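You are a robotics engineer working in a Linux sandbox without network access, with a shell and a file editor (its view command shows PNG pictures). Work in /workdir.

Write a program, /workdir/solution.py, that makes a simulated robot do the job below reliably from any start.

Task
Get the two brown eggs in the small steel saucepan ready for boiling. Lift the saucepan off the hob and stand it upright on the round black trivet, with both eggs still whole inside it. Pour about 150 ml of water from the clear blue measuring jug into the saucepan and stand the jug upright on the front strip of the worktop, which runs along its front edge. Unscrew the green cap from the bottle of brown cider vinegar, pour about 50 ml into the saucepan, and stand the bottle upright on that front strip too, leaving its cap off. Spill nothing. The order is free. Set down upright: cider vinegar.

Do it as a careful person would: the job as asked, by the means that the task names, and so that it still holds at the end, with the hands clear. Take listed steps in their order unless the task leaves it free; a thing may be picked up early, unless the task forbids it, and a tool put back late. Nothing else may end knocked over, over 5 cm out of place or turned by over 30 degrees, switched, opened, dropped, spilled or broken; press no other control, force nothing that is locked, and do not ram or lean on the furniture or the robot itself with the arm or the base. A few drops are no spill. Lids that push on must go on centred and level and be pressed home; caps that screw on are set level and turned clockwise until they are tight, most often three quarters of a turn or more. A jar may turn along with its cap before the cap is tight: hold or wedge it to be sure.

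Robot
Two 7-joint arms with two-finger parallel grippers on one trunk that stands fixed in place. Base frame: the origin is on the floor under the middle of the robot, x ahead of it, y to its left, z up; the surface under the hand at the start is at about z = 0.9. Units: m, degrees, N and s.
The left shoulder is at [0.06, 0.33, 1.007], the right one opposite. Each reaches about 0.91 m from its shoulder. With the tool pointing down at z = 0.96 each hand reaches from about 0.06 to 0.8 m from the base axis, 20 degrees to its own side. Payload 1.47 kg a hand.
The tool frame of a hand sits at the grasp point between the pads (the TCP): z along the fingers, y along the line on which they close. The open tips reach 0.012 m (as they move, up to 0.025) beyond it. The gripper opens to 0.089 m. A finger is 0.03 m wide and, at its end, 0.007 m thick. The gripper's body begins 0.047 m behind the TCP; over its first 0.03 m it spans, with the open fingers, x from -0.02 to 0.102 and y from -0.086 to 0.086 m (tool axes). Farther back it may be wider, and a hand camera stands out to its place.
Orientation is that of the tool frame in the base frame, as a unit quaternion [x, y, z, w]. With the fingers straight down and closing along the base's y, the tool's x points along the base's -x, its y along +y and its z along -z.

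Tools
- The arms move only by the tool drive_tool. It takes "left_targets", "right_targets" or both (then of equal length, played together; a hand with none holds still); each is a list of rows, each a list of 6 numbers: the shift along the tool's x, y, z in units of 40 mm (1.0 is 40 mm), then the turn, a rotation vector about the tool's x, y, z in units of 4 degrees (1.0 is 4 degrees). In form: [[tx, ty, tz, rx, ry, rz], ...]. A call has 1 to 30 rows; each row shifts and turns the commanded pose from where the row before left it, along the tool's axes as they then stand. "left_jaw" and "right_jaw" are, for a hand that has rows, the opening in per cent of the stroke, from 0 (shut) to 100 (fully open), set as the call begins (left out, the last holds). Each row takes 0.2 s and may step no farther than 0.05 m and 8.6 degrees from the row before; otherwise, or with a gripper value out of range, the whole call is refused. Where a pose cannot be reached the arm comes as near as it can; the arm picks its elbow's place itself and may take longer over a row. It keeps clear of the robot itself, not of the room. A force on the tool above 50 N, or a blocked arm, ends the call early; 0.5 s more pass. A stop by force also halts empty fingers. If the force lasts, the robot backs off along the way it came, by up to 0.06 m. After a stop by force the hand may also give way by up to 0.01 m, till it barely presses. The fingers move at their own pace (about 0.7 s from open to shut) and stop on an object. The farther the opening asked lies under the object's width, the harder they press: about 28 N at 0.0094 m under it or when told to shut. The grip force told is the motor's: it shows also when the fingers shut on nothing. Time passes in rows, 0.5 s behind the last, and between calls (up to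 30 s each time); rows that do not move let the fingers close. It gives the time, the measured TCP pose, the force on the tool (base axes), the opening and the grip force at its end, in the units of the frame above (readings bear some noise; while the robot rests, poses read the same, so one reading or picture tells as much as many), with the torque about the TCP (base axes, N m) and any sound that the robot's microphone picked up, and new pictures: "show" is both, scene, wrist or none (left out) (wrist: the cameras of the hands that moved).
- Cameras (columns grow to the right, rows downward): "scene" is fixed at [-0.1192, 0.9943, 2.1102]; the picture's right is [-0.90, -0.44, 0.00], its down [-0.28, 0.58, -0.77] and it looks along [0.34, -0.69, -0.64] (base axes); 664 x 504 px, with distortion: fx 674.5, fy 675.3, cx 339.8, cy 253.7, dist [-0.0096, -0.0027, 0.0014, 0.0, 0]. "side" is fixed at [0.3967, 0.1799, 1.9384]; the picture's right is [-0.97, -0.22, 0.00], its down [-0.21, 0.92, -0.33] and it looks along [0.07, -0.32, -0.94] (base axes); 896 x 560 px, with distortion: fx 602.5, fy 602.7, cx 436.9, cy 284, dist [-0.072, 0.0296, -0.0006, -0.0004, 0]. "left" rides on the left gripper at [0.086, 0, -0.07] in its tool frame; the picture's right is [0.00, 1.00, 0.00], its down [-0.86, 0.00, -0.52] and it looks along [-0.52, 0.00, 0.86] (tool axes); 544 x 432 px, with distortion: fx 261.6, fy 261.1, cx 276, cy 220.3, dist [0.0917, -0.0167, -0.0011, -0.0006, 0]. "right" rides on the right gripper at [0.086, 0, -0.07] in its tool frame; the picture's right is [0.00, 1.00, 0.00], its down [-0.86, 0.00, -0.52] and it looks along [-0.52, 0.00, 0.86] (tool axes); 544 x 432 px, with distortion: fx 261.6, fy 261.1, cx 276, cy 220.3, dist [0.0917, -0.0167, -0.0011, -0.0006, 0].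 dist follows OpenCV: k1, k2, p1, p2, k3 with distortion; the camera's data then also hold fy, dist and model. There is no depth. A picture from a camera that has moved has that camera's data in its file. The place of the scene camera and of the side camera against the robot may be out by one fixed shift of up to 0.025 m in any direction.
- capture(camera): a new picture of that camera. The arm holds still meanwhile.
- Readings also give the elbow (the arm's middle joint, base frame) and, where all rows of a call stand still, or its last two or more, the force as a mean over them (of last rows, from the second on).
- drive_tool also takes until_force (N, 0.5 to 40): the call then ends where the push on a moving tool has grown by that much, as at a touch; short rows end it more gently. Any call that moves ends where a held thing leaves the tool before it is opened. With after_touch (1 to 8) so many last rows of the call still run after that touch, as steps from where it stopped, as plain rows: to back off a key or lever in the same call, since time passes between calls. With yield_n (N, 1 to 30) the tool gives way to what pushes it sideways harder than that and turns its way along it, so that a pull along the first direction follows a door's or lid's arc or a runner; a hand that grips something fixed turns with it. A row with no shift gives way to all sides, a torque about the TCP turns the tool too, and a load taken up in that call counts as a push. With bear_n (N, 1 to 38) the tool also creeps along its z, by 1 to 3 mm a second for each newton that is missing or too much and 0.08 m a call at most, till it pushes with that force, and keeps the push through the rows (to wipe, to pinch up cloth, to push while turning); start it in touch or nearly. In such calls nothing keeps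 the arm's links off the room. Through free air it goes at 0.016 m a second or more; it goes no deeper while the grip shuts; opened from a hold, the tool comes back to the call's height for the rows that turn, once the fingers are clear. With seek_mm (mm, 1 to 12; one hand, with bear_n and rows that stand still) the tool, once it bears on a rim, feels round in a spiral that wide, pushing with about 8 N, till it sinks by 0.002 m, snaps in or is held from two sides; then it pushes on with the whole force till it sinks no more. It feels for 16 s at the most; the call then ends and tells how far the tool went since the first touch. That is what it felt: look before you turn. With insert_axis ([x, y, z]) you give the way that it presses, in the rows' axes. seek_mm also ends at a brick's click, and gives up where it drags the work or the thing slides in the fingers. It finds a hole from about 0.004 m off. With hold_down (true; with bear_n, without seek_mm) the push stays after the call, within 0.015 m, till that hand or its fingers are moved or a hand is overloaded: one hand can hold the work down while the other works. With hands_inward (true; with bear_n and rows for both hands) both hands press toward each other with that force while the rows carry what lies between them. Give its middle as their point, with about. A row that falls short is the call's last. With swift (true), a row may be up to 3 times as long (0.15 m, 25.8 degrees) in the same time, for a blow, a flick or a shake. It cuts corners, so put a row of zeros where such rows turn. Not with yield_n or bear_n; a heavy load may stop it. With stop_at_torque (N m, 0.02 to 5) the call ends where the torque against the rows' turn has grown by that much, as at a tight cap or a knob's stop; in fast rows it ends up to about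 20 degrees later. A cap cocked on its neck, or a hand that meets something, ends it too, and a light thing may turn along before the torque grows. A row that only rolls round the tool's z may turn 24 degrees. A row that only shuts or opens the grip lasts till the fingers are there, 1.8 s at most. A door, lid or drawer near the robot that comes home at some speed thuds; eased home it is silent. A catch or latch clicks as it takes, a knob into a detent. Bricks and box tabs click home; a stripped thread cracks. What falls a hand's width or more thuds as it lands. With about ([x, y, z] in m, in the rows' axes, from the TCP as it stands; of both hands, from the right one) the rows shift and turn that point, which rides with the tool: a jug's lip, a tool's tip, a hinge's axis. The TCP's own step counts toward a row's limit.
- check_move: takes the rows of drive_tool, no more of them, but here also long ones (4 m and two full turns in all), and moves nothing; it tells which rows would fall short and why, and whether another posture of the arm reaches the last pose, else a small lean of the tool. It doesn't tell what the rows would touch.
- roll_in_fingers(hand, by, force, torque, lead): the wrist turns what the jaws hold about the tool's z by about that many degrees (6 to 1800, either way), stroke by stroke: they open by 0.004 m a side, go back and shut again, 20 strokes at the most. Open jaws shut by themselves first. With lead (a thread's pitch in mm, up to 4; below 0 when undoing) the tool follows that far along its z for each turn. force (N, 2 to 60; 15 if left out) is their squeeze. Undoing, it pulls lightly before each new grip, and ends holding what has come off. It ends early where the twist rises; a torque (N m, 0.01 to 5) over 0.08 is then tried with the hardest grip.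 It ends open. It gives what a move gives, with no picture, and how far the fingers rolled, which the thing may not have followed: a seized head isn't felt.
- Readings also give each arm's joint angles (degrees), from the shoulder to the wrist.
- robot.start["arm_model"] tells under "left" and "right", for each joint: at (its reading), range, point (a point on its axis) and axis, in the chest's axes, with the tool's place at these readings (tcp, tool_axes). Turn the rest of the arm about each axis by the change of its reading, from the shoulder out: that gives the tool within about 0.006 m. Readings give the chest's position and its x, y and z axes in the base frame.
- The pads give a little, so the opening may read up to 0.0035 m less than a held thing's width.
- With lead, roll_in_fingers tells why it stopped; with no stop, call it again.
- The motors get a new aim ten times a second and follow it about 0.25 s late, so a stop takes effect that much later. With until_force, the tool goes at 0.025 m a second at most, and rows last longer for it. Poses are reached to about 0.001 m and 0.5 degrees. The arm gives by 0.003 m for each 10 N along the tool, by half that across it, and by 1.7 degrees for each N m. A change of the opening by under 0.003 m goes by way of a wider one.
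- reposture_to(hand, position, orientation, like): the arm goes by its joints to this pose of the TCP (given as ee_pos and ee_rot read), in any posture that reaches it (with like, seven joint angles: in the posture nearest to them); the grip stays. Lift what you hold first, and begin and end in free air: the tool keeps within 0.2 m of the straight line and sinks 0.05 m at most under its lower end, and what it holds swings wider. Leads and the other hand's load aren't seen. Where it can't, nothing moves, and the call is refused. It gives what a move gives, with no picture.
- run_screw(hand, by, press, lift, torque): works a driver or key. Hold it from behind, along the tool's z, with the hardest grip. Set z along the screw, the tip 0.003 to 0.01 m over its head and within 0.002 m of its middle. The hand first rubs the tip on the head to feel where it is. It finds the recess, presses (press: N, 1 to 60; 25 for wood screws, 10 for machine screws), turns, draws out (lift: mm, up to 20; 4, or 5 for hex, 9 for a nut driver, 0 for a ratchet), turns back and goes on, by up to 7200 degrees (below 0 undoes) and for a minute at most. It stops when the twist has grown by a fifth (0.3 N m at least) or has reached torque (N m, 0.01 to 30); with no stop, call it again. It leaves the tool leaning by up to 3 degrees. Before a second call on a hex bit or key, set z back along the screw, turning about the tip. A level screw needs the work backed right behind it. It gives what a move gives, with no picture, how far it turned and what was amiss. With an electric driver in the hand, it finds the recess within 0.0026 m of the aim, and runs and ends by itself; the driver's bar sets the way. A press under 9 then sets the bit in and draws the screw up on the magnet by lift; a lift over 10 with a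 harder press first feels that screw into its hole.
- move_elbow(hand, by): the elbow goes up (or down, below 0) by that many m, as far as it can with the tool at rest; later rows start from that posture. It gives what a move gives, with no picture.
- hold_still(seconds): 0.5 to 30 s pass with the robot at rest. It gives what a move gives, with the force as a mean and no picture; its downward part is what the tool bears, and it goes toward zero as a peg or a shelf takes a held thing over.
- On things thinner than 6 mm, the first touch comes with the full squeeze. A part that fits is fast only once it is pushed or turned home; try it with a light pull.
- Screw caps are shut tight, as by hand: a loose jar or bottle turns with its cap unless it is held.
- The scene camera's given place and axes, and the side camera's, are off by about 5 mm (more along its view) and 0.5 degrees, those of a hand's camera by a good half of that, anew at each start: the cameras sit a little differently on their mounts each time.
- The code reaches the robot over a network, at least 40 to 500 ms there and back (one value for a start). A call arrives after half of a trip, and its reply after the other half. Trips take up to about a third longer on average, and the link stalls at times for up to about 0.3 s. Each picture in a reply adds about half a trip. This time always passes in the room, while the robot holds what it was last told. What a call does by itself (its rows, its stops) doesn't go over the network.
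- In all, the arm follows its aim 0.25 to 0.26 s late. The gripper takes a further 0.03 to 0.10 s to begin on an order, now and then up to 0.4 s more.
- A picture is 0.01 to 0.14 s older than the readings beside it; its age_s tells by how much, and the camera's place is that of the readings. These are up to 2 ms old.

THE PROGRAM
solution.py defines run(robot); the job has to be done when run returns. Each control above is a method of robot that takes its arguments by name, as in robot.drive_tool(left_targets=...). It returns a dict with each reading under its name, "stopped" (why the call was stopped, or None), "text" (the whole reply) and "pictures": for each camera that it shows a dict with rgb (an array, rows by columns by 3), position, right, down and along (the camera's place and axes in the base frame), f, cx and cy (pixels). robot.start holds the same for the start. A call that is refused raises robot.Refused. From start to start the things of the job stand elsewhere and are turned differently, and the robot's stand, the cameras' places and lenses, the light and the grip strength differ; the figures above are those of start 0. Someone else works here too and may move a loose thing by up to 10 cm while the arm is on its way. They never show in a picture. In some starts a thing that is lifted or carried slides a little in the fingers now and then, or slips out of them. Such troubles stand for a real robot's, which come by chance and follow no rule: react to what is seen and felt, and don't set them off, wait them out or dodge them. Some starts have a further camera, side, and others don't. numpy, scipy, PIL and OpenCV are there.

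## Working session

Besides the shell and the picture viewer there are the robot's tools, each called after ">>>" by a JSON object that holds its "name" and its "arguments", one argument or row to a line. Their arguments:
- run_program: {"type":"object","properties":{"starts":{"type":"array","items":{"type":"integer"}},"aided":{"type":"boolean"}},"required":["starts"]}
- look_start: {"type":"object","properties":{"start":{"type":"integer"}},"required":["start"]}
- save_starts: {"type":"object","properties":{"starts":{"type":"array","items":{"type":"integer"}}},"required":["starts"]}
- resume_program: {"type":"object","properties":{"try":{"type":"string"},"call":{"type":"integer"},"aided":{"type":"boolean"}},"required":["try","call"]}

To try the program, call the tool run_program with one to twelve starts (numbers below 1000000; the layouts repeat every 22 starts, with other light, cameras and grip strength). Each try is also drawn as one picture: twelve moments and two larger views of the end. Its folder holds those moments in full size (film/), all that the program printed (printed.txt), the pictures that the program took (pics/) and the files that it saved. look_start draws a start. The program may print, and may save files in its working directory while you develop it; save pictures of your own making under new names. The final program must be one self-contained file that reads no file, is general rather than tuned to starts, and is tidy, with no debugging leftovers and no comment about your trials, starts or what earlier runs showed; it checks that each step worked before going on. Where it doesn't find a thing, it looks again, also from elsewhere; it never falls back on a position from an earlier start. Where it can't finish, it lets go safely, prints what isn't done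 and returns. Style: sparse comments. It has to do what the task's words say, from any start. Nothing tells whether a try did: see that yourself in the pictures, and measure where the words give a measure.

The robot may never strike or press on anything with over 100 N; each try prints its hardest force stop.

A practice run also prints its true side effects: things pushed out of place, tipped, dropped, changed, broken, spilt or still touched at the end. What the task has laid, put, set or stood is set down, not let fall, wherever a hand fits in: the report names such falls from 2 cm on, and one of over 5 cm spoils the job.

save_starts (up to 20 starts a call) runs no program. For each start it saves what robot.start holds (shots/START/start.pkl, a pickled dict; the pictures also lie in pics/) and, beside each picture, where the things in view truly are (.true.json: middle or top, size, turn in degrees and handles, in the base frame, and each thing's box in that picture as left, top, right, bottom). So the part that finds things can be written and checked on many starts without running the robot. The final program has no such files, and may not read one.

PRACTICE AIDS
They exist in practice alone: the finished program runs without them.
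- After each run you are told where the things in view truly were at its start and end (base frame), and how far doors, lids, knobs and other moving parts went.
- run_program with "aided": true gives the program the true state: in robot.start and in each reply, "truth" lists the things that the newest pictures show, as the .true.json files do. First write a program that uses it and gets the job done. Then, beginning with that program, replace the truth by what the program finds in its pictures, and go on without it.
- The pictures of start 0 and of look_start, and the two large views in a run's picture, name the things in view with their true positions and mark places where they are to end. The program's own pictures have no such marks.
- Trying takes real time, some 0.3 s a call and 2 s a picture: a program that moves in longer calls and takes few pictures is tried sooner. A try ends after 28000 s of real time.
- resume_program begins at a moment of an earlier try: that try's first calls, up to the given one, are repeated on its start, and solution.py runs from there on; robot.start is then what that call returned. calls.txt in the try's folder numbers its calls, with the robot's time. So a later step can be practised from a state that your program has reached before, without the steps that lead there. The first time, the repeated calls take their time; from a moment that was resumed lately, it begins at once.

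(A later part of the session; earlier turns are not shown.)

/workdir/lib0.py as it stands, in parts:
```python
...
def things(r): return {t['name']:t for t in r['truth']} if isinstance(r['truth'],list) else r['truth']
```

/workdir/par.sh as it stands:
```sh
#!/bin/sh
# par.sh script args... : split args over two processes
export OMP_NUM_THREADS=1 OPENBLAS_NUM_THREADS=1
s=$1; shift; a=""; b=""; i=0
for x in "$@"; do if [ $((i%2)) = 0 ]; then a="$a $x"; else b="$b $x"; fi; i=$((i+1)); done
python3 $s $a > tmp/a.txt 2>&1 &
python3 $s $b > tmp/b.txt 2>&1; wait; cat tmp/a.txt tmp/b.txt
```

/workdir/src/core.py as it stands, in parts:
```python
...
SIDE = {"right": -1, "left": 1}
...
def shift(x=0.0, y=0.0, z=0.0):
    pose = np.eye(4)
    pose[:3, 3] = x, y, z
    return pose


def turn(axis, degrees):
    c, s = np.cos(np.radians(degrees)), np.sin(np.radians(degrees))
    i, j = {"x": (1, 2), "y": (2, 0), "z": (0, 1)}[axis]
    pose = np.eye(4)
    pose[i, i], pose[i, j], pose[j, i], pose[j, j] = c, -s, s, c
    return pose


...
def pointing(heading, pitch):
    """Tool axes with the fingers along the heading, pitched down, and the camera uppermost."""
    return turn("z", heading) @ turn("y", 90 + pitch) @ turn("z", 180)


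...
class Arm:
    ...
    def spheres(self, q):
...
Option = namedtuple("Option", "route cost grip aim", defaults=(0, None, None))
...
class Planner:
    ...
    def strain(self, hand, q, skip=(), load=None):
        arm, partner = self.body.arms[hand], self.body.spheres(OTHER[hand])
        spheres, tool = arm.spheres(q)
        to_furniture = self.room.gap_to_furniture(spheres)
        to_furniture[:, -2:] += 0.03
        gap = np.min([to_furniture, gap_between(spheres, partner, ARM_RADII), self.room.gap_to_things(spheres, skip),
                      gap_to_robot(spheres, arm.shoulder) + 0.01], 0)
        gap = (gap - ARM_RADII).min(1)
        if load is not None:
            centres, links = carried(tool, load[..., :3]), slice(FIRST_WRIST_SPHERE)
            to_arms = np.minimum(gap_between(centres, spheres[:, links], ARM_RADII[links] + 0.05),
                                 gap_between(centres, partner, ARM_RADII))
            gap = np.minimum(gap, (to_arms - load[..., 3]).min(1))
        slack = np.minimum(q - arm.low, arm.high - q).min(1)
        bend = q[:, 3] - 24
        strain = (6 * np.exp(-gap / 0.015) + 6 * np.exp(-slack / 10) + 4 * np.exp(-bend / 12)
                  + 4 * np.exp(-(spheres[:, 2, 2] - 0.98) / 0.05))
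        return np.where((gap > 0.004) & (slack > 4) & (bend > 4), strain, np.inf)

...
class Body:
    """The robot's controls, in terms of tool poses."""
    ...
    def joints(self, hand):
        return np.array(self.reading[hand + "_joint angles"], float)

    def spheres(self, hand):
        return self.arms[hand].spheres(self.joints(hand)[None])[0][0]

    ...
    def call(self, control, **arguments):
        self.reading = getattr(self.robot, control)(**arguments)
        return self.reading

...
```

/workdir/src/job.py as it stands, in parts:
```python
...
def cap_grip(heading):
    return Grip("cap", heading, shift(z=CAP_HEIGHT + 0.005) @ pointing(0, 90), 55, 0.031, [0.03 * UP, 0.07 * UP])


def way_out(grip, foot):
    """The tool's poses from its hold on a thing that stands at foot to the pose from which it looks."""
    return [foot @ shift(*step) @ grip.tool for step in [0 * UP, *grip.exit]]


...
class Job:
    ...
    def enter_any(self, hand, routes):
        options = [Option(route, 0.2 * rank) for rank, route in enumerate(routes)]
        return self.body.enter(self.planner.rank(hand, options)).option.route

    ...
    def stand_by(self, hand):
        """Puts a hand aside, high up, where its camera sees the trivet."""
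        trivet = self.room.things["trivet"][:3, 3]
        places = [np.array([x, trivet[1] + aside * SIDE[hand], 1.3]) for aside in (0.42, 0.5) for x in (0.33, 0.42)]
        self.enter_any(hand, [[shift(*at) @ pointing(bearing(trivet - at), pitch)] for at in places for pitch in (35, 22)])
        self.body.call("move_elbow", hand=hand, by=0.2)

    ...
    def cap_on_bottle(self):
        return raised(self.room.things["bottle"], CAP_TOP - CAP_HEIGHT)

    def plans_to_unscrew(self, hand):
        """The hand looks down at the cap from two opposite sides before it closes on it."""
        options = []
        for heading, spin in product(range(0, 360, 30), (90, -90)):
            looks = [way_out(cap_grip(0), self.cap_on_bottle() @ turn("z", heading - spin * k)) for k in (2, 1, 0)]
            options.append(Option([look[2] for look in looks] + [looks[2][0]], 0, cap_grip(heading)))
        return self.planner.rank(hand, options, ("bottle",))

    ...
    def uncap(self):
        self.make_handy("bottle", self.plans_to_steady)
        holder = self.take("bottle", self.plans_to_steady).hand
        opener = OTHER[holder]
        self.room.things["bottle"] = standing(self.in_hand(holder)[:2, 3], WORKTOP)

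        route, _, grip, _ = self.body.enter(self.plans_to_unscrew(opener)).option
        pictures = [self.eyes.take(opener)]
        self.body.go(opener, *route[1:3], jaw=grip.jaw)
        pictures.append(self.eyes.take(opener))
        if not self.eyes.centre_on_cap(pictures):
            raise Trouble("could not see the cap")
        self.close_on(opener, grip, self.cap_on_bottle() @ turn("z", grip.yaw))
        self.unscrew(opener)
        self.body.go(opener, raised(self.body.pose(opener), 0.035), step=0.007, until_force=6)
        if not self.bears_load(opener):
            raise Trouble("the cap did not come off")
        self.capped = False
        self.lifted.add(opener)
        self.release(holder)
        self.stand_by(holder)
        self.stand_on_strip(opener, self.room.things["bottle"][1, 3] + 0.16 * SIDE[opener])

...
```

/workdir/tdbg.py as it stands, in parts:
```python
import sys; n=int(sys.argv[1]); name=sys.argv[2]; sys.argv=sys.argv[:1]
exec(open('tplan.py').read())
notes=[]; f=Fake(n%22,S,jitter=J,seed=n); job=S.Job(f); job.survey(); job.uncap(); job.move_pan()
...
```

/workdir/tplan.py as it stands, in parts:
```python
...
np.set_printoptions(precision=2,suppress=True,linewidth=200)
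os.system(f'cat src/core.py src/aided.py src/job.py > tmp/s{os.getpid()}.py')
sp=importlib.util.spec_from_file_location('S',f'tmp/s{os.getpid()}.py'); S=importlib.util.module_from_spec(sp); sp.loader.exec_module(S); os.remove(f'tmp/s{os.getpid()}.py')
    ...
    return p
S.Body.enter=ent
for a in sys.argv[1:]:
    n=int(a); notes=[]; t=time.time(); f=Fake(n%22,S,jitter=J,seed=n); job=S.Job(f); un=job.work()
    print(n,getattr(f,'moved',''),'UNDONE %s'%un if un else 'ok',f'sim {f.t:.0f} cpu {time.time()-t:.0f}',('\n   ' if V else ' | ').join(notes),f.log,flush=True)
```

```bash
cd /workdir; python3 - <<'E'
s=open('src/core.py').read()
s=s.replace("+ 4 * np.exp(-(spheres[:, 2, 2] - 0.98) / 0.05))","+ 4 * np.exp(-(spheres[:, 2, 2] - 0.98) / 0.05) + (q[:, 2] / 90) ** 4)")
open('src/core.py','w').write(s)
s=open('src/job.py').read()
a=s.index("        trivet = self.room.things[\"trivet\"][:3, 3]"); b=s.index("        self.body.call(\"move_elbow\"")
s=s[:a]+'''        y = self.room.things["trivet"][1, 3]
        self.enter_any(hand, [[shift(x, y + aside * SIDE[hand], 1.27) @ turn("x", -22 * SIDE[hand]) @ pointing(0, 59)]
                              for aside in (0.38, 0.33, 0.45) for x in (0.38, 0.44)])
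'''+s[b:]
s=s.replace('''        for heading, spin in product(range(0, 360, 30), (90, -90)):
            looks = [way_out(cap_grip(0), self.cap_on_bottle() @ turn("z", heading - spin * k)) for k in (2, 1, 0)]
            options.append(Option([look[2] for look in looks] + [looks[2][0]], 0, cap_grip(heading)))
''','''        for heading, spin in product(range(0, 360, 30), (100, -100)):
            first, second = (way_out(cap_grip(0), self.cap_on_bottle() @ turn("z", heading + by)) for by in (spin, 0))
            options.append(Option([first[2], second[2], second[0]], 0, cap_grip(heading)))
''').replace("from two opposite sides","from two sides").replace("*route[1:3], jaw","route[1], jaw")
open('src/job.py','w').write(s)
s=open('tplan.py').read()
s=s.replace("S.Body.enter=ent","""S.Body.enter=ent
sb=S.Job.stand_by
def stb(self,h):
    sb(self,h)
    if V>1 or abs(self.body.joints(h)[2])>30: notes.append(f'[home {h[0]} {self.body.joints(h).round()}]')
S.Job.stand_by=stb""")
open('tplan.py','w').write(s)
E
V=2 ./par.sh tplan.py 13 14
```

```text
13  ok sim 787 cpu 59 (r 0.8 [ -9. -36.  17. 104.   6.  80.   9.])
   (l 0.9 [  7. -34.  10. 104.  -3.  80.  16.])
   (r 0.0 [  0. -46.   4. 118.  20.  74.  11.])
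   [home r [  9. -46.   1. 119.  15.  72.  15.]]
   (l 0.1 [ 10. -31. -41.  97.  12.  89. -22.])
   [home l [-57. -18.  -0.  95.  38. 100. -43.]]
   r:bottle h89 >None c0.7 [  57.   14.  -12.  101.  103.   45. -114.]
   l:cap h-70 >None c1.6 [-35. -12.  29.  87.   6. 104. -76.]
   (r 0.3 [  6. -46.   2. 118.  16.  73.  14.])
   [home r [  8. -46.   1. 119.  15.  72.  15.]]
   (l 0.2 [-46. -19.  -8.  95.  35.  99. -41.])
   [home l [-58. -18.   1.  95.  38. 101. -43.]]
   r:pan h4 >195 c1.7 [ 42.  40.  -6.  53. -23.  53.  43.]
   (r 0.1 [ 69. -56. -22. 117. -30.  78.  52.])
   [home r [  9. -46.   0. 119.  14.  72.  16.]]
   r:jug80 h105 >135 c1.5 [ 34.  -5. -10.  94.   0.  96. -76.]
   (r 0.0 [ 20. -46.  -4. 119.   7.  71.  22.])
   [home r [  9. -46.   1. 119.  15.  72.  15.]]
   r:bottle h119 >40 c5.6 [  37.   44.   -5.   56.   84.   85. -100.]
   !no free place for the bottle
   (r 0.2 [ -3. -46.   6. 118.  23.  75.   9.])
   [home r [  7. -46.   2. 119.  16.  73.  14.]]
   (r 0.5 [  2. -35.  12. 104.  -0.  79.  14.])
   (l 0.9 [-48. -48.  30. 103.  32.  89. -12.])
   (r 0.0 [ 10. -46.  -0. 119.  14.  72.  16.])
   [home r [  7. -46.   1. 119.  16.  73.  14.]]
   (l 0.2 [-47. -19.  -7.  95.  35.  99. -40.])
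   [home l [-58. -19.   0.  95.  38. 101. -43.]] []
14  ok sim 782 cpu 41 (r 0.8 [  3. -35.  12. 105.  -1.  79.  14.])
   (l 0.8 [  0. -35.  13. 104.   1.  79.  13.])
   (r 0.1 [  6. -31. -38.  98.  14.  88. -23.])
   [home r [-56. -20.  -0.  96.  38. 100. -42.]]
   (l 0.0 [  8. -46.  -1. 119.  14.  73.  14.])
   [home l [  6. -46.   1. 118.  16.  73.  12.]]
   r:bottle h98 >None c0.8 [ -19.  -25.   25.  138.   89.   93. -116.]
   l:cap h-20 >None c1.6 [ 17. -10.  21.  86.   4. 103.  19.]
   (r 0.2 [-57. -20.   0.  96.  38. 100. -42.])
   [home r [-57. -20.   0.  96.  38. 100. -42.]]
   (l 0.3 [-18. -47.  10. 117.  32.  80.  -0.])
   [home l [  3. -46.   2. 118.  18.  74.  11.]]
   r:pan h4 >150 c2.8 [-36.   2.  56. 109. -23.  30.  30.]
   (r 0.4 [ 25. -41. -44.  99.   0.  87. -11.])
   [home r [-57. -20.   0.  96.  38. 100. -42.]]
   r:jug80 h-18 >165 c3.7 [-59. -27.  20. 113.  14.  95. -17.]
   (r 0.1 [-66. -20.   6.  96.  41. 102. -44.])
   [home r [-60. -20.   2.  96.  39. 101. -43.]]
   l:bottle h-117 >280 c4.3 [  35.   -1.  -42.  116.   64.  115. -124.]
   (l 0.3 [ -2. -46.   4. 118.  21.  75.   8.])
   [home l [  5. -46.   1. 118.  17.  74.  12.]]
   (r 1.0 [-50. -49.  30. 102.  34.  90. -13.])
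   (l 0.5 [  1. -35.  13. 104.   0.  79.  13.])
   (r 0.3 [-49. -20.  -6.  96.  36.  99. -41.])
   [home r [-55. -20.  -1.  96.  38. 100. -42.]]
   (l 0.0 [  9. -46.  -0. 119.  14.  73.  15.])
   [home l [  6. -46.   1. 118.  16.  73.  13.]] []
```

```bash
cd /workdir && ls -la . src runs && wc -l src/*
```

```text
.:
total 168
drwxr-xr-x  9 agent agent  4096 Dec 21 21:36 .
drwxr-xr-x 22 root  root   4096 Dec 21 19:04 ..
-rwxr-xr-x  1 agent agent   267 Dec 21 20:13 build.sh
-rw-r--r--  1 agent agent  5073 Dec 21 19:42 exp.py
-rw-r--r--  1 agent agent  5172 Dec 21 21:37 fake.py
-rw-r--r--  1 agent agent  1765 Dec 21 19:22 kin.py
-rw-r--r--  1 agent agent  1478 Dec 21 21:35 lg.py
-rw-r--r--  1 agent agent  2833 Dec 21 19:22 lib0.py
-rw-r--r--  1 agent agent   729 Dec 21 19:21 mont.py
-rwxr-xr-x  1 agent agent   330 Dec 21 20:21 par.sh
drwxr-xr-x  2 agent agent  4096 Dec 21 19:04 pics
-rw-r--r--  1 agent agent   984 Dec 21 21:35 pourlog.py
-rw-r--r--  1 agent agent   986 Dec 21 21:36 rp.py
-rw-r--r--  1 agent agent  1103 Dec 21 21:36 rp2.py
drwxr-xr-x 11 agent agent  4096 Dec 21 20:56 runs
drwxr-xr-x 42 agent agent  4096 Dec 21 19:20 shots
-rw-r--r--  1 agent agent 45051 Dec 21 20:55 solution.py
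drwxr-xr-x  2 agent agent  4096 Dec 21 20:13 src
drwxr-xr-x  3 agent agent  4096 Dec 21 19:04 start0
-rw-r--r--  1 agent agent  1235 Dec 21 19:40 t1.py
-rw-r--r--  1 agent agent   215 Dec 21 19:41 t2.py
-rw-r--r--  1 agent agent   880 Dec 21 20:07 t3.py
-rw-r--r--  1 agent agent   864 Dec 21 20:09 t4.py
-rw-r--r--  1 agent agent   898 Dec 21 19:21 tab.py
-rw-r--r--  1 agent agent  1682 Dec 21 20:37 tdbg.py
drwxr-xr-x  2 agent agent  4096 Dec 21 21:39 tmp
-rw-r--r--  1 agent agent  1515 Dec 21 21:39 tplan.py
drwxr-xr-x  2 agent agent  4096 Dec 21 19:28 v
-rw-r--r--  1 agent agent  1988 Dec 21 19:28 vis.py

runs:
total 44
drwxr-xr-x 11 agent agent 4096 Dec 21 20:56 .
drwxr-xr-x  9 agent agent 4096 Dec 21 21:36 ..
drwxr-xr-x  4 agent agent 4096 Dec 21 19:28 003_start0
drwxr-xr-x  4 agent agent 4096 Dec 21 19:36 004_start0
drwxr-xr-x  4 agent agent 4096 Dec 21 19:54 005_start0
drwxr-xr-x  4 agent agent 4096 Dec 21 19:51 005_start22
drwxr-xr-x  4 agent agent 4096 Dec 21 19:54 005_start44
drwxr-xr-x  4 agent agent 4096 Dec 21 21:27 006_start101
drwxr-xr-x  4 agent agent 4096 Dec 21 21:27 006_start114
drwxr-xr-x  4 agent agent 4096 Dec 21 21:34 006_start116
drwxr-xr-x  4 agent agent 4096 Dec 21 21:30 006_start124

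src:
total 60
drwxr-xr-x 2 agent agent  4096 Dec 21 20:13 .
drwxr-xr-x 9 agent agent  4096 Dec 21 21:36 ..
-rw-r--r-- 1 agent agent  1647 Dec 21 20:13 aided.py
-rw-r--r-- 1 agent agent 19586 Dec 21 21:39 core.py
-rw-r--r-- 1 agent agent  1812 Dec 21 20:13 dev.py
-rw-r--r-- 1 agent agent 23444 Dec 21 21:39 job.py
   42 src/aided.py
  436 src/core.py
   40 src/dev.py
  508 src/job.py
 1026 total
```

```bash
cd /workdir && cat src/core.py
```

```text
"""Uncap the vinegar, stand the saucepan on the trivet, then add water and vinegar by weight."""
from collections import namedtuple
from itertools import product

import cv2
import numpy as np
from scipy.spatial.transform import Rotation

UP = np.array([0.0, 0.0, 1.0])
HANDS = ("right", "left")
OTHER = {"right": "left", "left": "right"}
SIDE = {"right": -1, "left": 1}
HANDLED = ("pan", "jug")

# Heights in m. Depths are counted from the worktop's front edge.
WORKTOP = 0.9
TRIVET_TOP = WORKTOP + 0.018
HOB_TOP = WORKTOP + 0.05
CLEAR_HEIGHT = WORKTOP + 0.32
STRIP_MIDDLE = 0.13
LEDGES = ((0.0, WORKTOP), (0.29, WORKTOP + 0.03), (0.345, HOB_TOP + 0.003), (0.72, 2.5))
OVERHANGS = ((0.31, 1.66), (0.46, 1.42))

TRIVET_RADIUS = 0.09
PAN_RADIUS, PAN_HEIGHT, PAN_LENGTH = 0.075, 0.078, 0.231
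JUG_RADIUS, JUG_FOOT, JUG_HEIGHT, JUG_SPOUT = 0.06, 0.049, 0.145, 0.072
BOTTLE_PROFILE = ((0.0, 0.033), (0.14, 0.033), (0.2, 0.015), (0.233, 0.014))
BOTTLE_RADIUS, BOTTLE_HEIGHT = 0.033, 0.233
CAP_RADIUS, CAP_HEIGHT, CAP_TOP = 0.016, 0.018, 0.236


class Trouble(Exception):
    """A step did not go as planned."""


# ---------------------------------------------------------------- geometry

def way(heading):
    a = np.radians(heading)
    return np.stack([np.cos(a), np.sin(a), np.zeros_like(a)], -1)


def bearing(v):
    return float(np.degrees(np.arctan2(v[1], v[0])))


def wrap(degrees):
    return (degrees + 180) % 360 - 180


def shift(x=0.0, y=0.0, z=0.0):
    pose = np.eye(4)
    pose[:3, 3] = x, y, z
    return pose


def turn(axis, degrees):
    c, s = np.cos(np.radians(degrees)), np.sin(np.radians(degrees))
    i, j = {"x": (1, 2), "y": (2, 0), "z": (0, 1)}[axis]
    pose = np.eye(4)
    pose[i, i], pose[i, j], pose[j, i], pose[j, j] = c, -s, s, c
    return pose


def standing(xy, z, yaw=0.0):
    return shift(xy[0], xy[1], z) @ turn("z", yaw)


def yaw_of(pose):
    return bearing(pose[:3, 0])


def pointing(heading, pitch):
    """Tool axes with the fingers along the heading, pitched down, and the camera uppermost."""
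    return turn("z", heading) @ turn("y", 90 + pitch) @ turn("z", 180)


def raised(pose, by):
    return shift(z=by) @ pose


def at_height(pose, z):
    return raised(pose, z - pose[2, 3])


def carried(pose, points):
    return points @ np.swapaxes(pose[..., :3, :3], -1, -2) + pose[..., None, :3, 3]


def rotation_vectors(matrices):
    m = matrices
    v = np.stack([m[..., 2, 1] - m[..., 1, 2], m[..., 0, 2] - m[..., 2, 0], m[..., 1, 0] - m[..., 0, 1]], -1) / 2
    sine = np.linalg.norm(v, axis=-1, keepdims=True)
    cosine = (np.trace(m, axis1=-2, axis2=-1)[..., None] - 1) / 2
    return v * np.arctan2(sine, cosine) / np.maximum(sine, 1e-12)


def difference(a, b):
    """Shift and rotation vector, in base axes, that take the poses a to b."""
    return b[..., :3, 3] - a[..., :3, 3], rotation_vectors(b[..., :3, :3] @ np.swapaxes(a[..., :3, :3], -1, -2))


def apart(a, b):
    move, spin = difference(a, b)
    return np.linalg.norm(move, axis=-1), np.degrees(np.linalg.norm(spin, axis=-1))


def between(a, b, part):
    move, spin = difference(a, b)
    pose = a.copy()
    pose[..., :3, 3] += move * part
    pose[..., :3, :3] = Rotation.from_rotvec(spin * part).as_matrix() @ a[..., :3, :3]
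    return pose


def ring(radius, z, count=16):
    return way(np.arange(count) * 360 / count) * radius + UP * z


def lathe(profile, levels):
    heights, radii = np.transpose(profile)
    return np.vstack([ring(np.interp(z, heights, radii), z) for z in np.linspace(0, heights[-1], levels)])


def pan_handle(reach):
    """Points on the middle line of the saucepan's handle, which lies along the pan's x."""
    reach = np.asarray(reach, float)
    return np.stack([reach, 0 * reach, 0.06 + 0.15 * (reach - 0.078)], -1)


# ---------------------------------------------------------------- the arms and the room

# Spheres (x, y, z, radius) in the tool frame; the last two are the fingers.
HAND_SPHERES = np.array([
    [0, 0, -0.247, 0.055], [0, 0, -0.19, 0.048], [0, 0, -0.14, 0.048], [0.012, 0, -0.09, 0.046],
    [0.086, 0, -0.07, 0.024], [0, 0.055, -0.064, 0.028], [0, -0.055, -0.064, 0.028],
    [0, 0.035, -0.012, 0.024], [0, -0.035, -0.012, 0.024]])
ARM_RADII = np.r_[0.07, 0.065, 0.075, 0.06, 0.06, 0.07, 0.068, HAND_SPHERES[:, 3]]
FIRST_WRIST_SPHERE = 5
LOAD_SPHERES = {"pan": [[0, 0, 0.04, 0.085], [0.14, 0, 0.07, 0.02], [0.21, 0, 0.08, 0.02]],
                "jug": [[0, 0, 0.04, 0.062], [0, 0, 0.11, 0.07], [0.08, 0, 0.08, 0.04]],
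                "bottle": [[0, 0, 0.025, 0.042], [0, 0, 0.11, 0.04], [0, 0, 0.2, 0.035]],
                "cap": [[0, 0, 0, 0.016]] * 3}
POSTURE_SEEDS = np.array([[a, -25, b, 110, c, d, 0] for a, b in ((-20, 30), (20, 0), (60, -35), (95, -75))
                          for c, d in ((0, 85), (0, -35), (90, 60), (-90, 60))], float)


class Arm:
    """Kinematics of one arm, for many postures at once."""

    def __init__(self, model, start):
        chest, axes = np.array(start["chest position"]), np.array(start["chest axes"])
        self.at = np.array(model["at"])
        self.low, self.high = np.transpose(model["range"])
        self.points = chest + np.array(model["point"]) @ axes
        self.axes = np.array(model["axis"]) @ axes
        self.axes /= np.linalg.norm(self.axes, axis=1, keepdims=True)
        self.skews = np.cross(np.eye(3)[None], self.axes[:, None])
        self.tool = shift(*(chest + np.array(model["tcp"]) @ axes))
        self.tool[:3, :3] = (np.array(model["tool_axes"]) @ axes).T
        self.shoulder = self.points[0]

    def forward(self, q):
        angles = np.radians(q - self.at)[..., None, None]
        pose = np.tile(np.eye(4), (len(q), 1, 1))
        rotation, offset = pose[:, :3, :3], pose[:, :3, 3]
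        points, axes = [], []
        for i, skew in enumerate(self.skews):
            points.append(rotation @ self.points[i] + offset)
            axes.append(rotation @ self.axes[i])
            rotation = rotation @ (np.eye(3) + np.sin(angles[:, i]) * skew + (1 - np.cos(angles[:, i])) * (skew @ skew))
            offset = points[-1] - rotation @ self.points[i]
        pose[:, :3, :3], pose[:, :3, 3] = rotation, offset
        return pose @ self.tool, np.stack(points, 1), np.stack(axes, 1)

    def solve(self, goals, q, rounds):
        """Least joint motion toward the goals, as the controller makes it; also gives what is left."""
        for remaining in range(rounds, -1, -1):
            tool, points, axes = self.forward(q)
            move, spin = difference(tool, goals)
            error = np.hstack([move, 0.3 * spin])
            if not remaining:
                return q, np.linalg.norm(error, axis=1)
            jacobian = np.concatenate([np.cross(axes, tool[:, None, :3, 3] - points), 0.3 * axes], 2)
            normal = np.swapaxes(jacobian, 1, 2) @ jacobian + 1e-4 * np.eye(6)
            step = (jacobian @ np.linalg.solve(normal, error[..., None]))[..., 0]
            q = q + np.degrees(step * np.minimum(1, 0.5 / (np.abs(step).max(1, keepdims=True) + 1e-9)))

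    def spheres(self, q):
        tool, points, axes = self.forward(q)
        shoulder, elbow, wrist = points[:, 1], points[:, 3], points[:, 4]
        back = axes[:, 4] * np.sign(np.sum(axes[:, 4] * (elbow - wrist), 1, keepdims=True))
        links = [shoulder, (shoulder + points[:, 2]) / 2, elbow, wrist + 0.26 * back, wrist + 0.17 * back,
                 wrist + 0.08 * back, wrist]
        return np.concatenate([np.stack(links, 1), carried(tool, HAND_SPHERES[:, :3])], 1), tool


class Room:
    """What has been found so far: the worktop's edge and a pose for each thing, at its foot.

    The saucepan's and the jug's x axes point along their handles.
    """

    def __init__(self):
        self.edge = None
        self.things = {}

    def posts(self, skip=()):
        """The things as upright cylinders (x, y, radius, top)."""
        shapes = {
            "trivet": [(0, TRIVET_RADIUS, TRIVET_TOP - WORKTOP)],
            "pan": [(0, PAN_RADIUS, PAN_HEIGHT)] + [(r, 0.013, 0.092) for r in np.arange(0.085, 0.225, 0.015)],
            "jug": [(0, JUG_RADIUS, JUG_HEIGHT), (0.07, 0.014, 0.138), (0.089, 0.014, 0.138), (-0.047, 0.025, JUG_HEIGHT)],
            "bottle": [(0, BOTTLE_RADIUS, 0.17), (0, 0.02, CAP_TOP)],
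            "cap": [(0, CAP_RADIUS, CAP_HEIGHT)]}
        posts = [(*(pose[:2, 3] + x * pose[:2, 0]), radius, pose[2, 3] + top)
                 for name, pose in self.things.items() if name not in skip for x, radius, top in shapes[name]]
        return np.array(posts or [(9.0, 9.0, 0.0, 0.0)])

    def gap_to_things(self, points, skip=()):
        posts = self.posts(skip)
        out = np.hypot(points[..., :1] - posts[:, 0], points[..., 1:2] - posts[:, 1]) - posts[:, 2]
        return np.hypot(np.maximum(out, 0), np.maximum(points[..., 2:] - posts[:, 3], 0)).min(-1)

    def gap_to_furniture(self, points):
        x, z = points[..., 0], points[..., 2]
        if self.edge is None:
            return np.hypot(np.maximum(0.2 - x, 0), np.maximum(z - WORKTOP - CAP_TOP, 0))
        gaps = [np.hypot(np.maximum(self.edge + d - x, 0), np.maximum(z - top, 0)) for d, top in LEDGES]
        gaps += [np.hypot(np.maximum(self.edge + d - x, 0), np.maximum(under - z, 0)) for d, under in OVERHANGS]
        return np.min(gaps, 0)

    def lift_needed(self, points, skip, margin):
        """How far each set of points must rise to pass over all that stands there."""
        posts = self.posts(skip)
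        out = np.hypot(points[..., :1] - posts[:, 0], points[..., 1:2] - posts[:, 1]) - posts[:, 2]
        floor = (posts[:, 3] - 4 * np.maximum(out - 0.012, 0)).max(-1)
        for depth, top in LEDGES[:3]:
            floor = np.maximum(floor, top - 4 * np.maximum(self.edge + depth - 0.012 - points[..., 0], 0) * (depth > 0))
        return (floor + margin - points[..., 2]).max(-1)


def gap_to_robot(points, shoulder):
    """Clearance from the camera mast, its head and the arm's own column."""
    x, y, z = np.moveaxis(points, -1, 0)
    mast = np.hypot(x + 0.13, y) - 0.05
    head = np.linalg.norm(np.maximum([x - 0.06, np.abs(y) - 0.13, 1.52 - z], 0), axis=0)
    column = np.hypot(np.hypot(x - shoulder[0], y - shoulder[1]), np.maximum(z - shoulder[2], 0)) - 0.085
    column[..., :FIRST_WRIST_SPHERE] = 1.0
    return np.minimum(np.minimum(mast, head), column)


def gap_between(centres, others, radii):
    return (np.linalg.norm(centres[..., None, :] - others[..., None, :, :], axis=-1) - radii).min(-1)


# An option for the planner: key poses of the tool, a cost of its own, and the grip and aim behind it.
Option = namedtuple("Option", "route cost grip aim", defaults=(0, None, None))
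Plan = namedtuple("Plan", "cost hand option posture")
LEAD_IN = np.linspace(0, 1, 17)[1:]


class Planner:
    """Rehearses routes on the arm model and ranks them by clearance and by ease for the joints."""

    def __init__(self, body, room):
        self.body, self.room = body, room

    def strain(self, hand, q, skip=(), load=None):
        arm, partner = self.body.arms[hand], self.body.spheres(OTHER[hand])
        spheres, tool = arm.spheres(q)
        to_furniture = self.room.gap_to_furniture(spheres)
        to_furniture[:, -2:] += 0.03
        gap = np.min([to_furniture, gap_between(spheres, partner, ARM_RADII), self.room.gap_to_things(spheres, skip),
                      gap_to_robot(spheres, arm.shoulder) + 0.01], 0)
        gap = (gap - ARM_RADII).min(1)
        if load is not None:
            centres, links = carried(tool, load[..., :3]), slice(FIRST_WRIST_SPHERE)
            to_arms = np.minimum(gap_between(centres, spheres[:, links], ARM_RADII[links] + 0.05),
                                 gap_between(centres, partner, ARM_RADII))
            gap = np.minimum(gap, (to_arms - load[..., 3]).min(1))
        slack = np.minimum(q - arm.low, arm.high - q).min(1)
        bend = q[:, 3] - 24
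        strain = (6 * np.exp(-gap / 0.015) + 6 * np.exp(-slack / 10) + 4 * np.exp(-bend / 12)
                  + 4 * np.exp(-(spheres[:, 2, 2] - 0.98) / 0.05) + (q[:, 2] / 90) ** 4)
        return np.where((gap > 0.004) & (slack > 4) & (bend > 4), strain, np.inf)

    def lead_ins(self, hand, poses):
        """Ways to each pose that follow the tool's path under a plain turning of the joints.

        Gives for each way the pose's index, the posture that it aims at, the one it ends in, and its cost.
        """
        arm, now = self.body.arms[hand], self.body.joints(hand)
        unique, inverse = np.unique(poses.round(5), axis=0, return_inverse=True)
        seeds = np.vstack([now, POSTURE_SEEDS])
        goals = np.repeat(unique, len(seeds), 0)
        aims, left = arm.solve(goals, np.tile(seeds, (len(unique), 1)), 25)
        aims, q = wrap(aims), np.tile(now, (len(goals), 1))
        cost, jerk = np.where(left < 0.001, 0.0, np.inf), np.zeros(len(goals))
        ends = np.sort([goals[:, 2, 3], np.full(len(goals), self.body.pose(hand)[2, 3])], 0)
        for part in LEAD_IN:
            alive = np.isfinite(cost)
            guide = arm.forward(now + (aims[alive] - now) * part)[0]
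            moved, left = arm.solve(guide, q[alive], 3)
            height = guide[:, 2, 3]
            strain = self.strain(hand, moved) + 10 * np.maximum(height - ends[1, alive] - 0.1, 0)
            cost[alive] = np.maximum(cost[alive], np.where((left < 0.002) & (height > ends[0, alive] - 0.04), strain, np.inf))
            jerk[alive] = np.maximum(jerk[alive], np.abs(moved - q[alive]).max(1))
            q[alive] = moved
        cost += (jerk / 18) ** 2
        slots = (inverse.reshape(-1, 1) * len(seeds) + np.argsort(cost.reshape(len(unique), -1))[inverse.ravel(), :6]).ravel()
        return np.repeat(np.arange(len(poses)), 6), aims[slots], q[slots], cost[slots]

    def rank(self, hand, options, skip=(), lead_in=True):
        """Plans, best first. Without a lead-in, the tool goes straight to the route's first pose."""
        if not options:
            return []
        arm = self.body.arms[hand]
        routes = np.array([option.route if lead_in else [self.body.pose(hand), *option.route] for option in options])
        loads = np.array([load_spheres(option.grip) for option in options]) if options[0].grip else None
        if lead_in:
            index, aims, q, extra = self.lead_ins(hand, routes[:, 0])
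        else:
            index, extra = np.arange(len(options)), np.zeros(len(options))
            aims = q = np.tile(self.body.joints(hand), (len(options), 1))
        worst, jerk = np.zeros(len(q)), np.zeros(len(q))
        for leg in range(routes.shape[1] - 1):
            length, angle = apart(routes[:, leg], routes[:, leg + 1])
            steps = int(np.ceil(max(length.max() / 0.04, angle.max() / 10, 1)))
            span = np.maximum(np.maximum(length / 0.04, angle / 10) / steps, 0.25)
            for step in range(1, steps + 1):
                alive = np.isfinite(worst + extra)
                index, q, aims, worst, jerk, extra = (a[alive] for a in (index, q, aims, worst, jerk, extra))
                if not len(index):
                    return []
                before = q
                q, left = arm.solve(between(routes[:, leg], routes[:, leg + 1], step / steps)[index], q, 3)
                strain = self.strain(hand, q, skip, None if loads is None else loads[index])
                worst = np.maximum(worst, np.where(left < 0.002, strain, np.inf))
                jerk = np.maximum(jerk, np.abs(q - before).max(1) / span[index])
        costs = worst + 0.7 * extra + (jerk / 25) ** 2 + np.array([option.cost for option in options])[index]
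        return [Plan(costs[i], hand, options[index[i]], aims[i]) for i in np.argsort(costs)[:1] if np.isfinite(costs[i])]


def load_spheres(grip):
    spheres = np.array(LOAD_SPHERES[grip.name], float)
    spheres[:, :3] = carried(np.linalg.inv(grip.tool), spheres[:, :3])
    return spheres


# ---------------------------------------------------------------- motion

class Body:
    """The robot's controls, in terms of tool poses."""

    def __init__(self, robot):
        self.robot, self.reading = robot, robot.start
        self.arms = {hand: Arm(robot.start["arm_model"][hand], robot.start) for hand in HANDS}

    def pose(self, hand):
        pose = shift(*self.reading[hand + "_ee_pos"])
        pose[:3, :3] = Rotation.from_quat(self.reading[hand + "_ee_rot"]).as_matrix()
        return pose

    def joints(self, hand):
        return np.array(self.reading[hand + "_joint angles"], float)

    def spheres(self, hand):
        return self.arms[hand].spheres(self.joints(hand)[None])[0][0]

    def width(self, hand):
        return self.reading[hand + "_grip_width"]

    def call(self, control, **arguments):
        self.reading = getattr(self.robot, control)(**arguments)
        return self.reading

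    def picture(self, camera):
        return self.robot.capture(camera=camera)["pictures"][camera]

    def weigh(self, hand, seconds):
        return -self.call("hold_still", seconds=seconds)[hand + "_mean force"][2]

    def jaw(self, hand, opening, **options):
        self.call("drive_tool", **{hand + "_targets": [[0.0] * 6], hand + "_jaw": opening}, **options)
        return self.width(hand)

    def follow(self, hand, route, step=0.04, swing=7.5, gentle=False, jaw=None, **options):
        """Goes through the poses at no more than step m and swing degrees a row; tells why it stopped early."""
        keys = np.array([self.pose(hand), *route])
        length, angle = apart(keys[:-1], keys[1:])
        marks = np.r_[0, np.cumsum(np.maximum(np.maximum(length / step, angle / swing), 1e-6))]
        ramp = min(4, marks[-1]) if gentle else 0
        count = max(int(np.ceil(marks[-1] + ramp)), 1)
        beats = np.arange(count) + 0.5
        pace = np.minimum(np.minimum(beats, count - beats) / max(ramp, 0.5), 1)
        poses = []
        for mark in np.cumsum(pace) / pace.sum() * marks[-1]:
            leg = min(np.searchsorted(marks, mark) - 1, len(route) - 1)
            poses.append(between(keys[leg], keys[leg + 1], (mark - marks[leg]) / (marks[leg + 1] - marks[leg])))
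        if jaw is not None:
            options[hand + "_jaw"] = jaw
        last = keys[0]
        for begin in range(0, count, 30):
            rows = []
            for pose in poses[begin:begin + 30]:
                move, spin = difference(last, pose)
                rows.append(np.r_[move @ last[:3, :3] / 0.04, np.degrees(spin @ last[:3, :3]) / 4].tolist())
                last = pose
            stopped = self.call("drive_tool", **{hand + "_targets": rows}, **options)["stopped"]
            if stopped:
                return stopped
            off, twist = apart(self.pose(hand), last)
            if off > 0.012 or twist > 4:
                return "the arm fell short"
        return None

    def go(self, hand, *route, **options):
        stopped = self.follow(hand, route, **options)
        if stopped:
            raise Trouble(f"{hand} hand: {stopped}")

    def go_exactly(self, hand, pose, **options):
        self.go(hand, pose, **options)
        off, twist = apart(self.pose(hand), pose)
        if off > 0.0015 or twist > 0.7:
            self.go(hand, pose)

    def enter(self, plans):
        """Takes the tool to the first pose of the best plan, and returns that plan."""
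        if not plans:
            raise Trouble("no clear way for the arm")
        plan = plans[0]
        now = self.joints(plan.hand)
        self.go(plan.hand, *self.arms[plan.hand].forward(now + np.outer(LEAD_IN, plan.posture - now))[0])
        return plan
```

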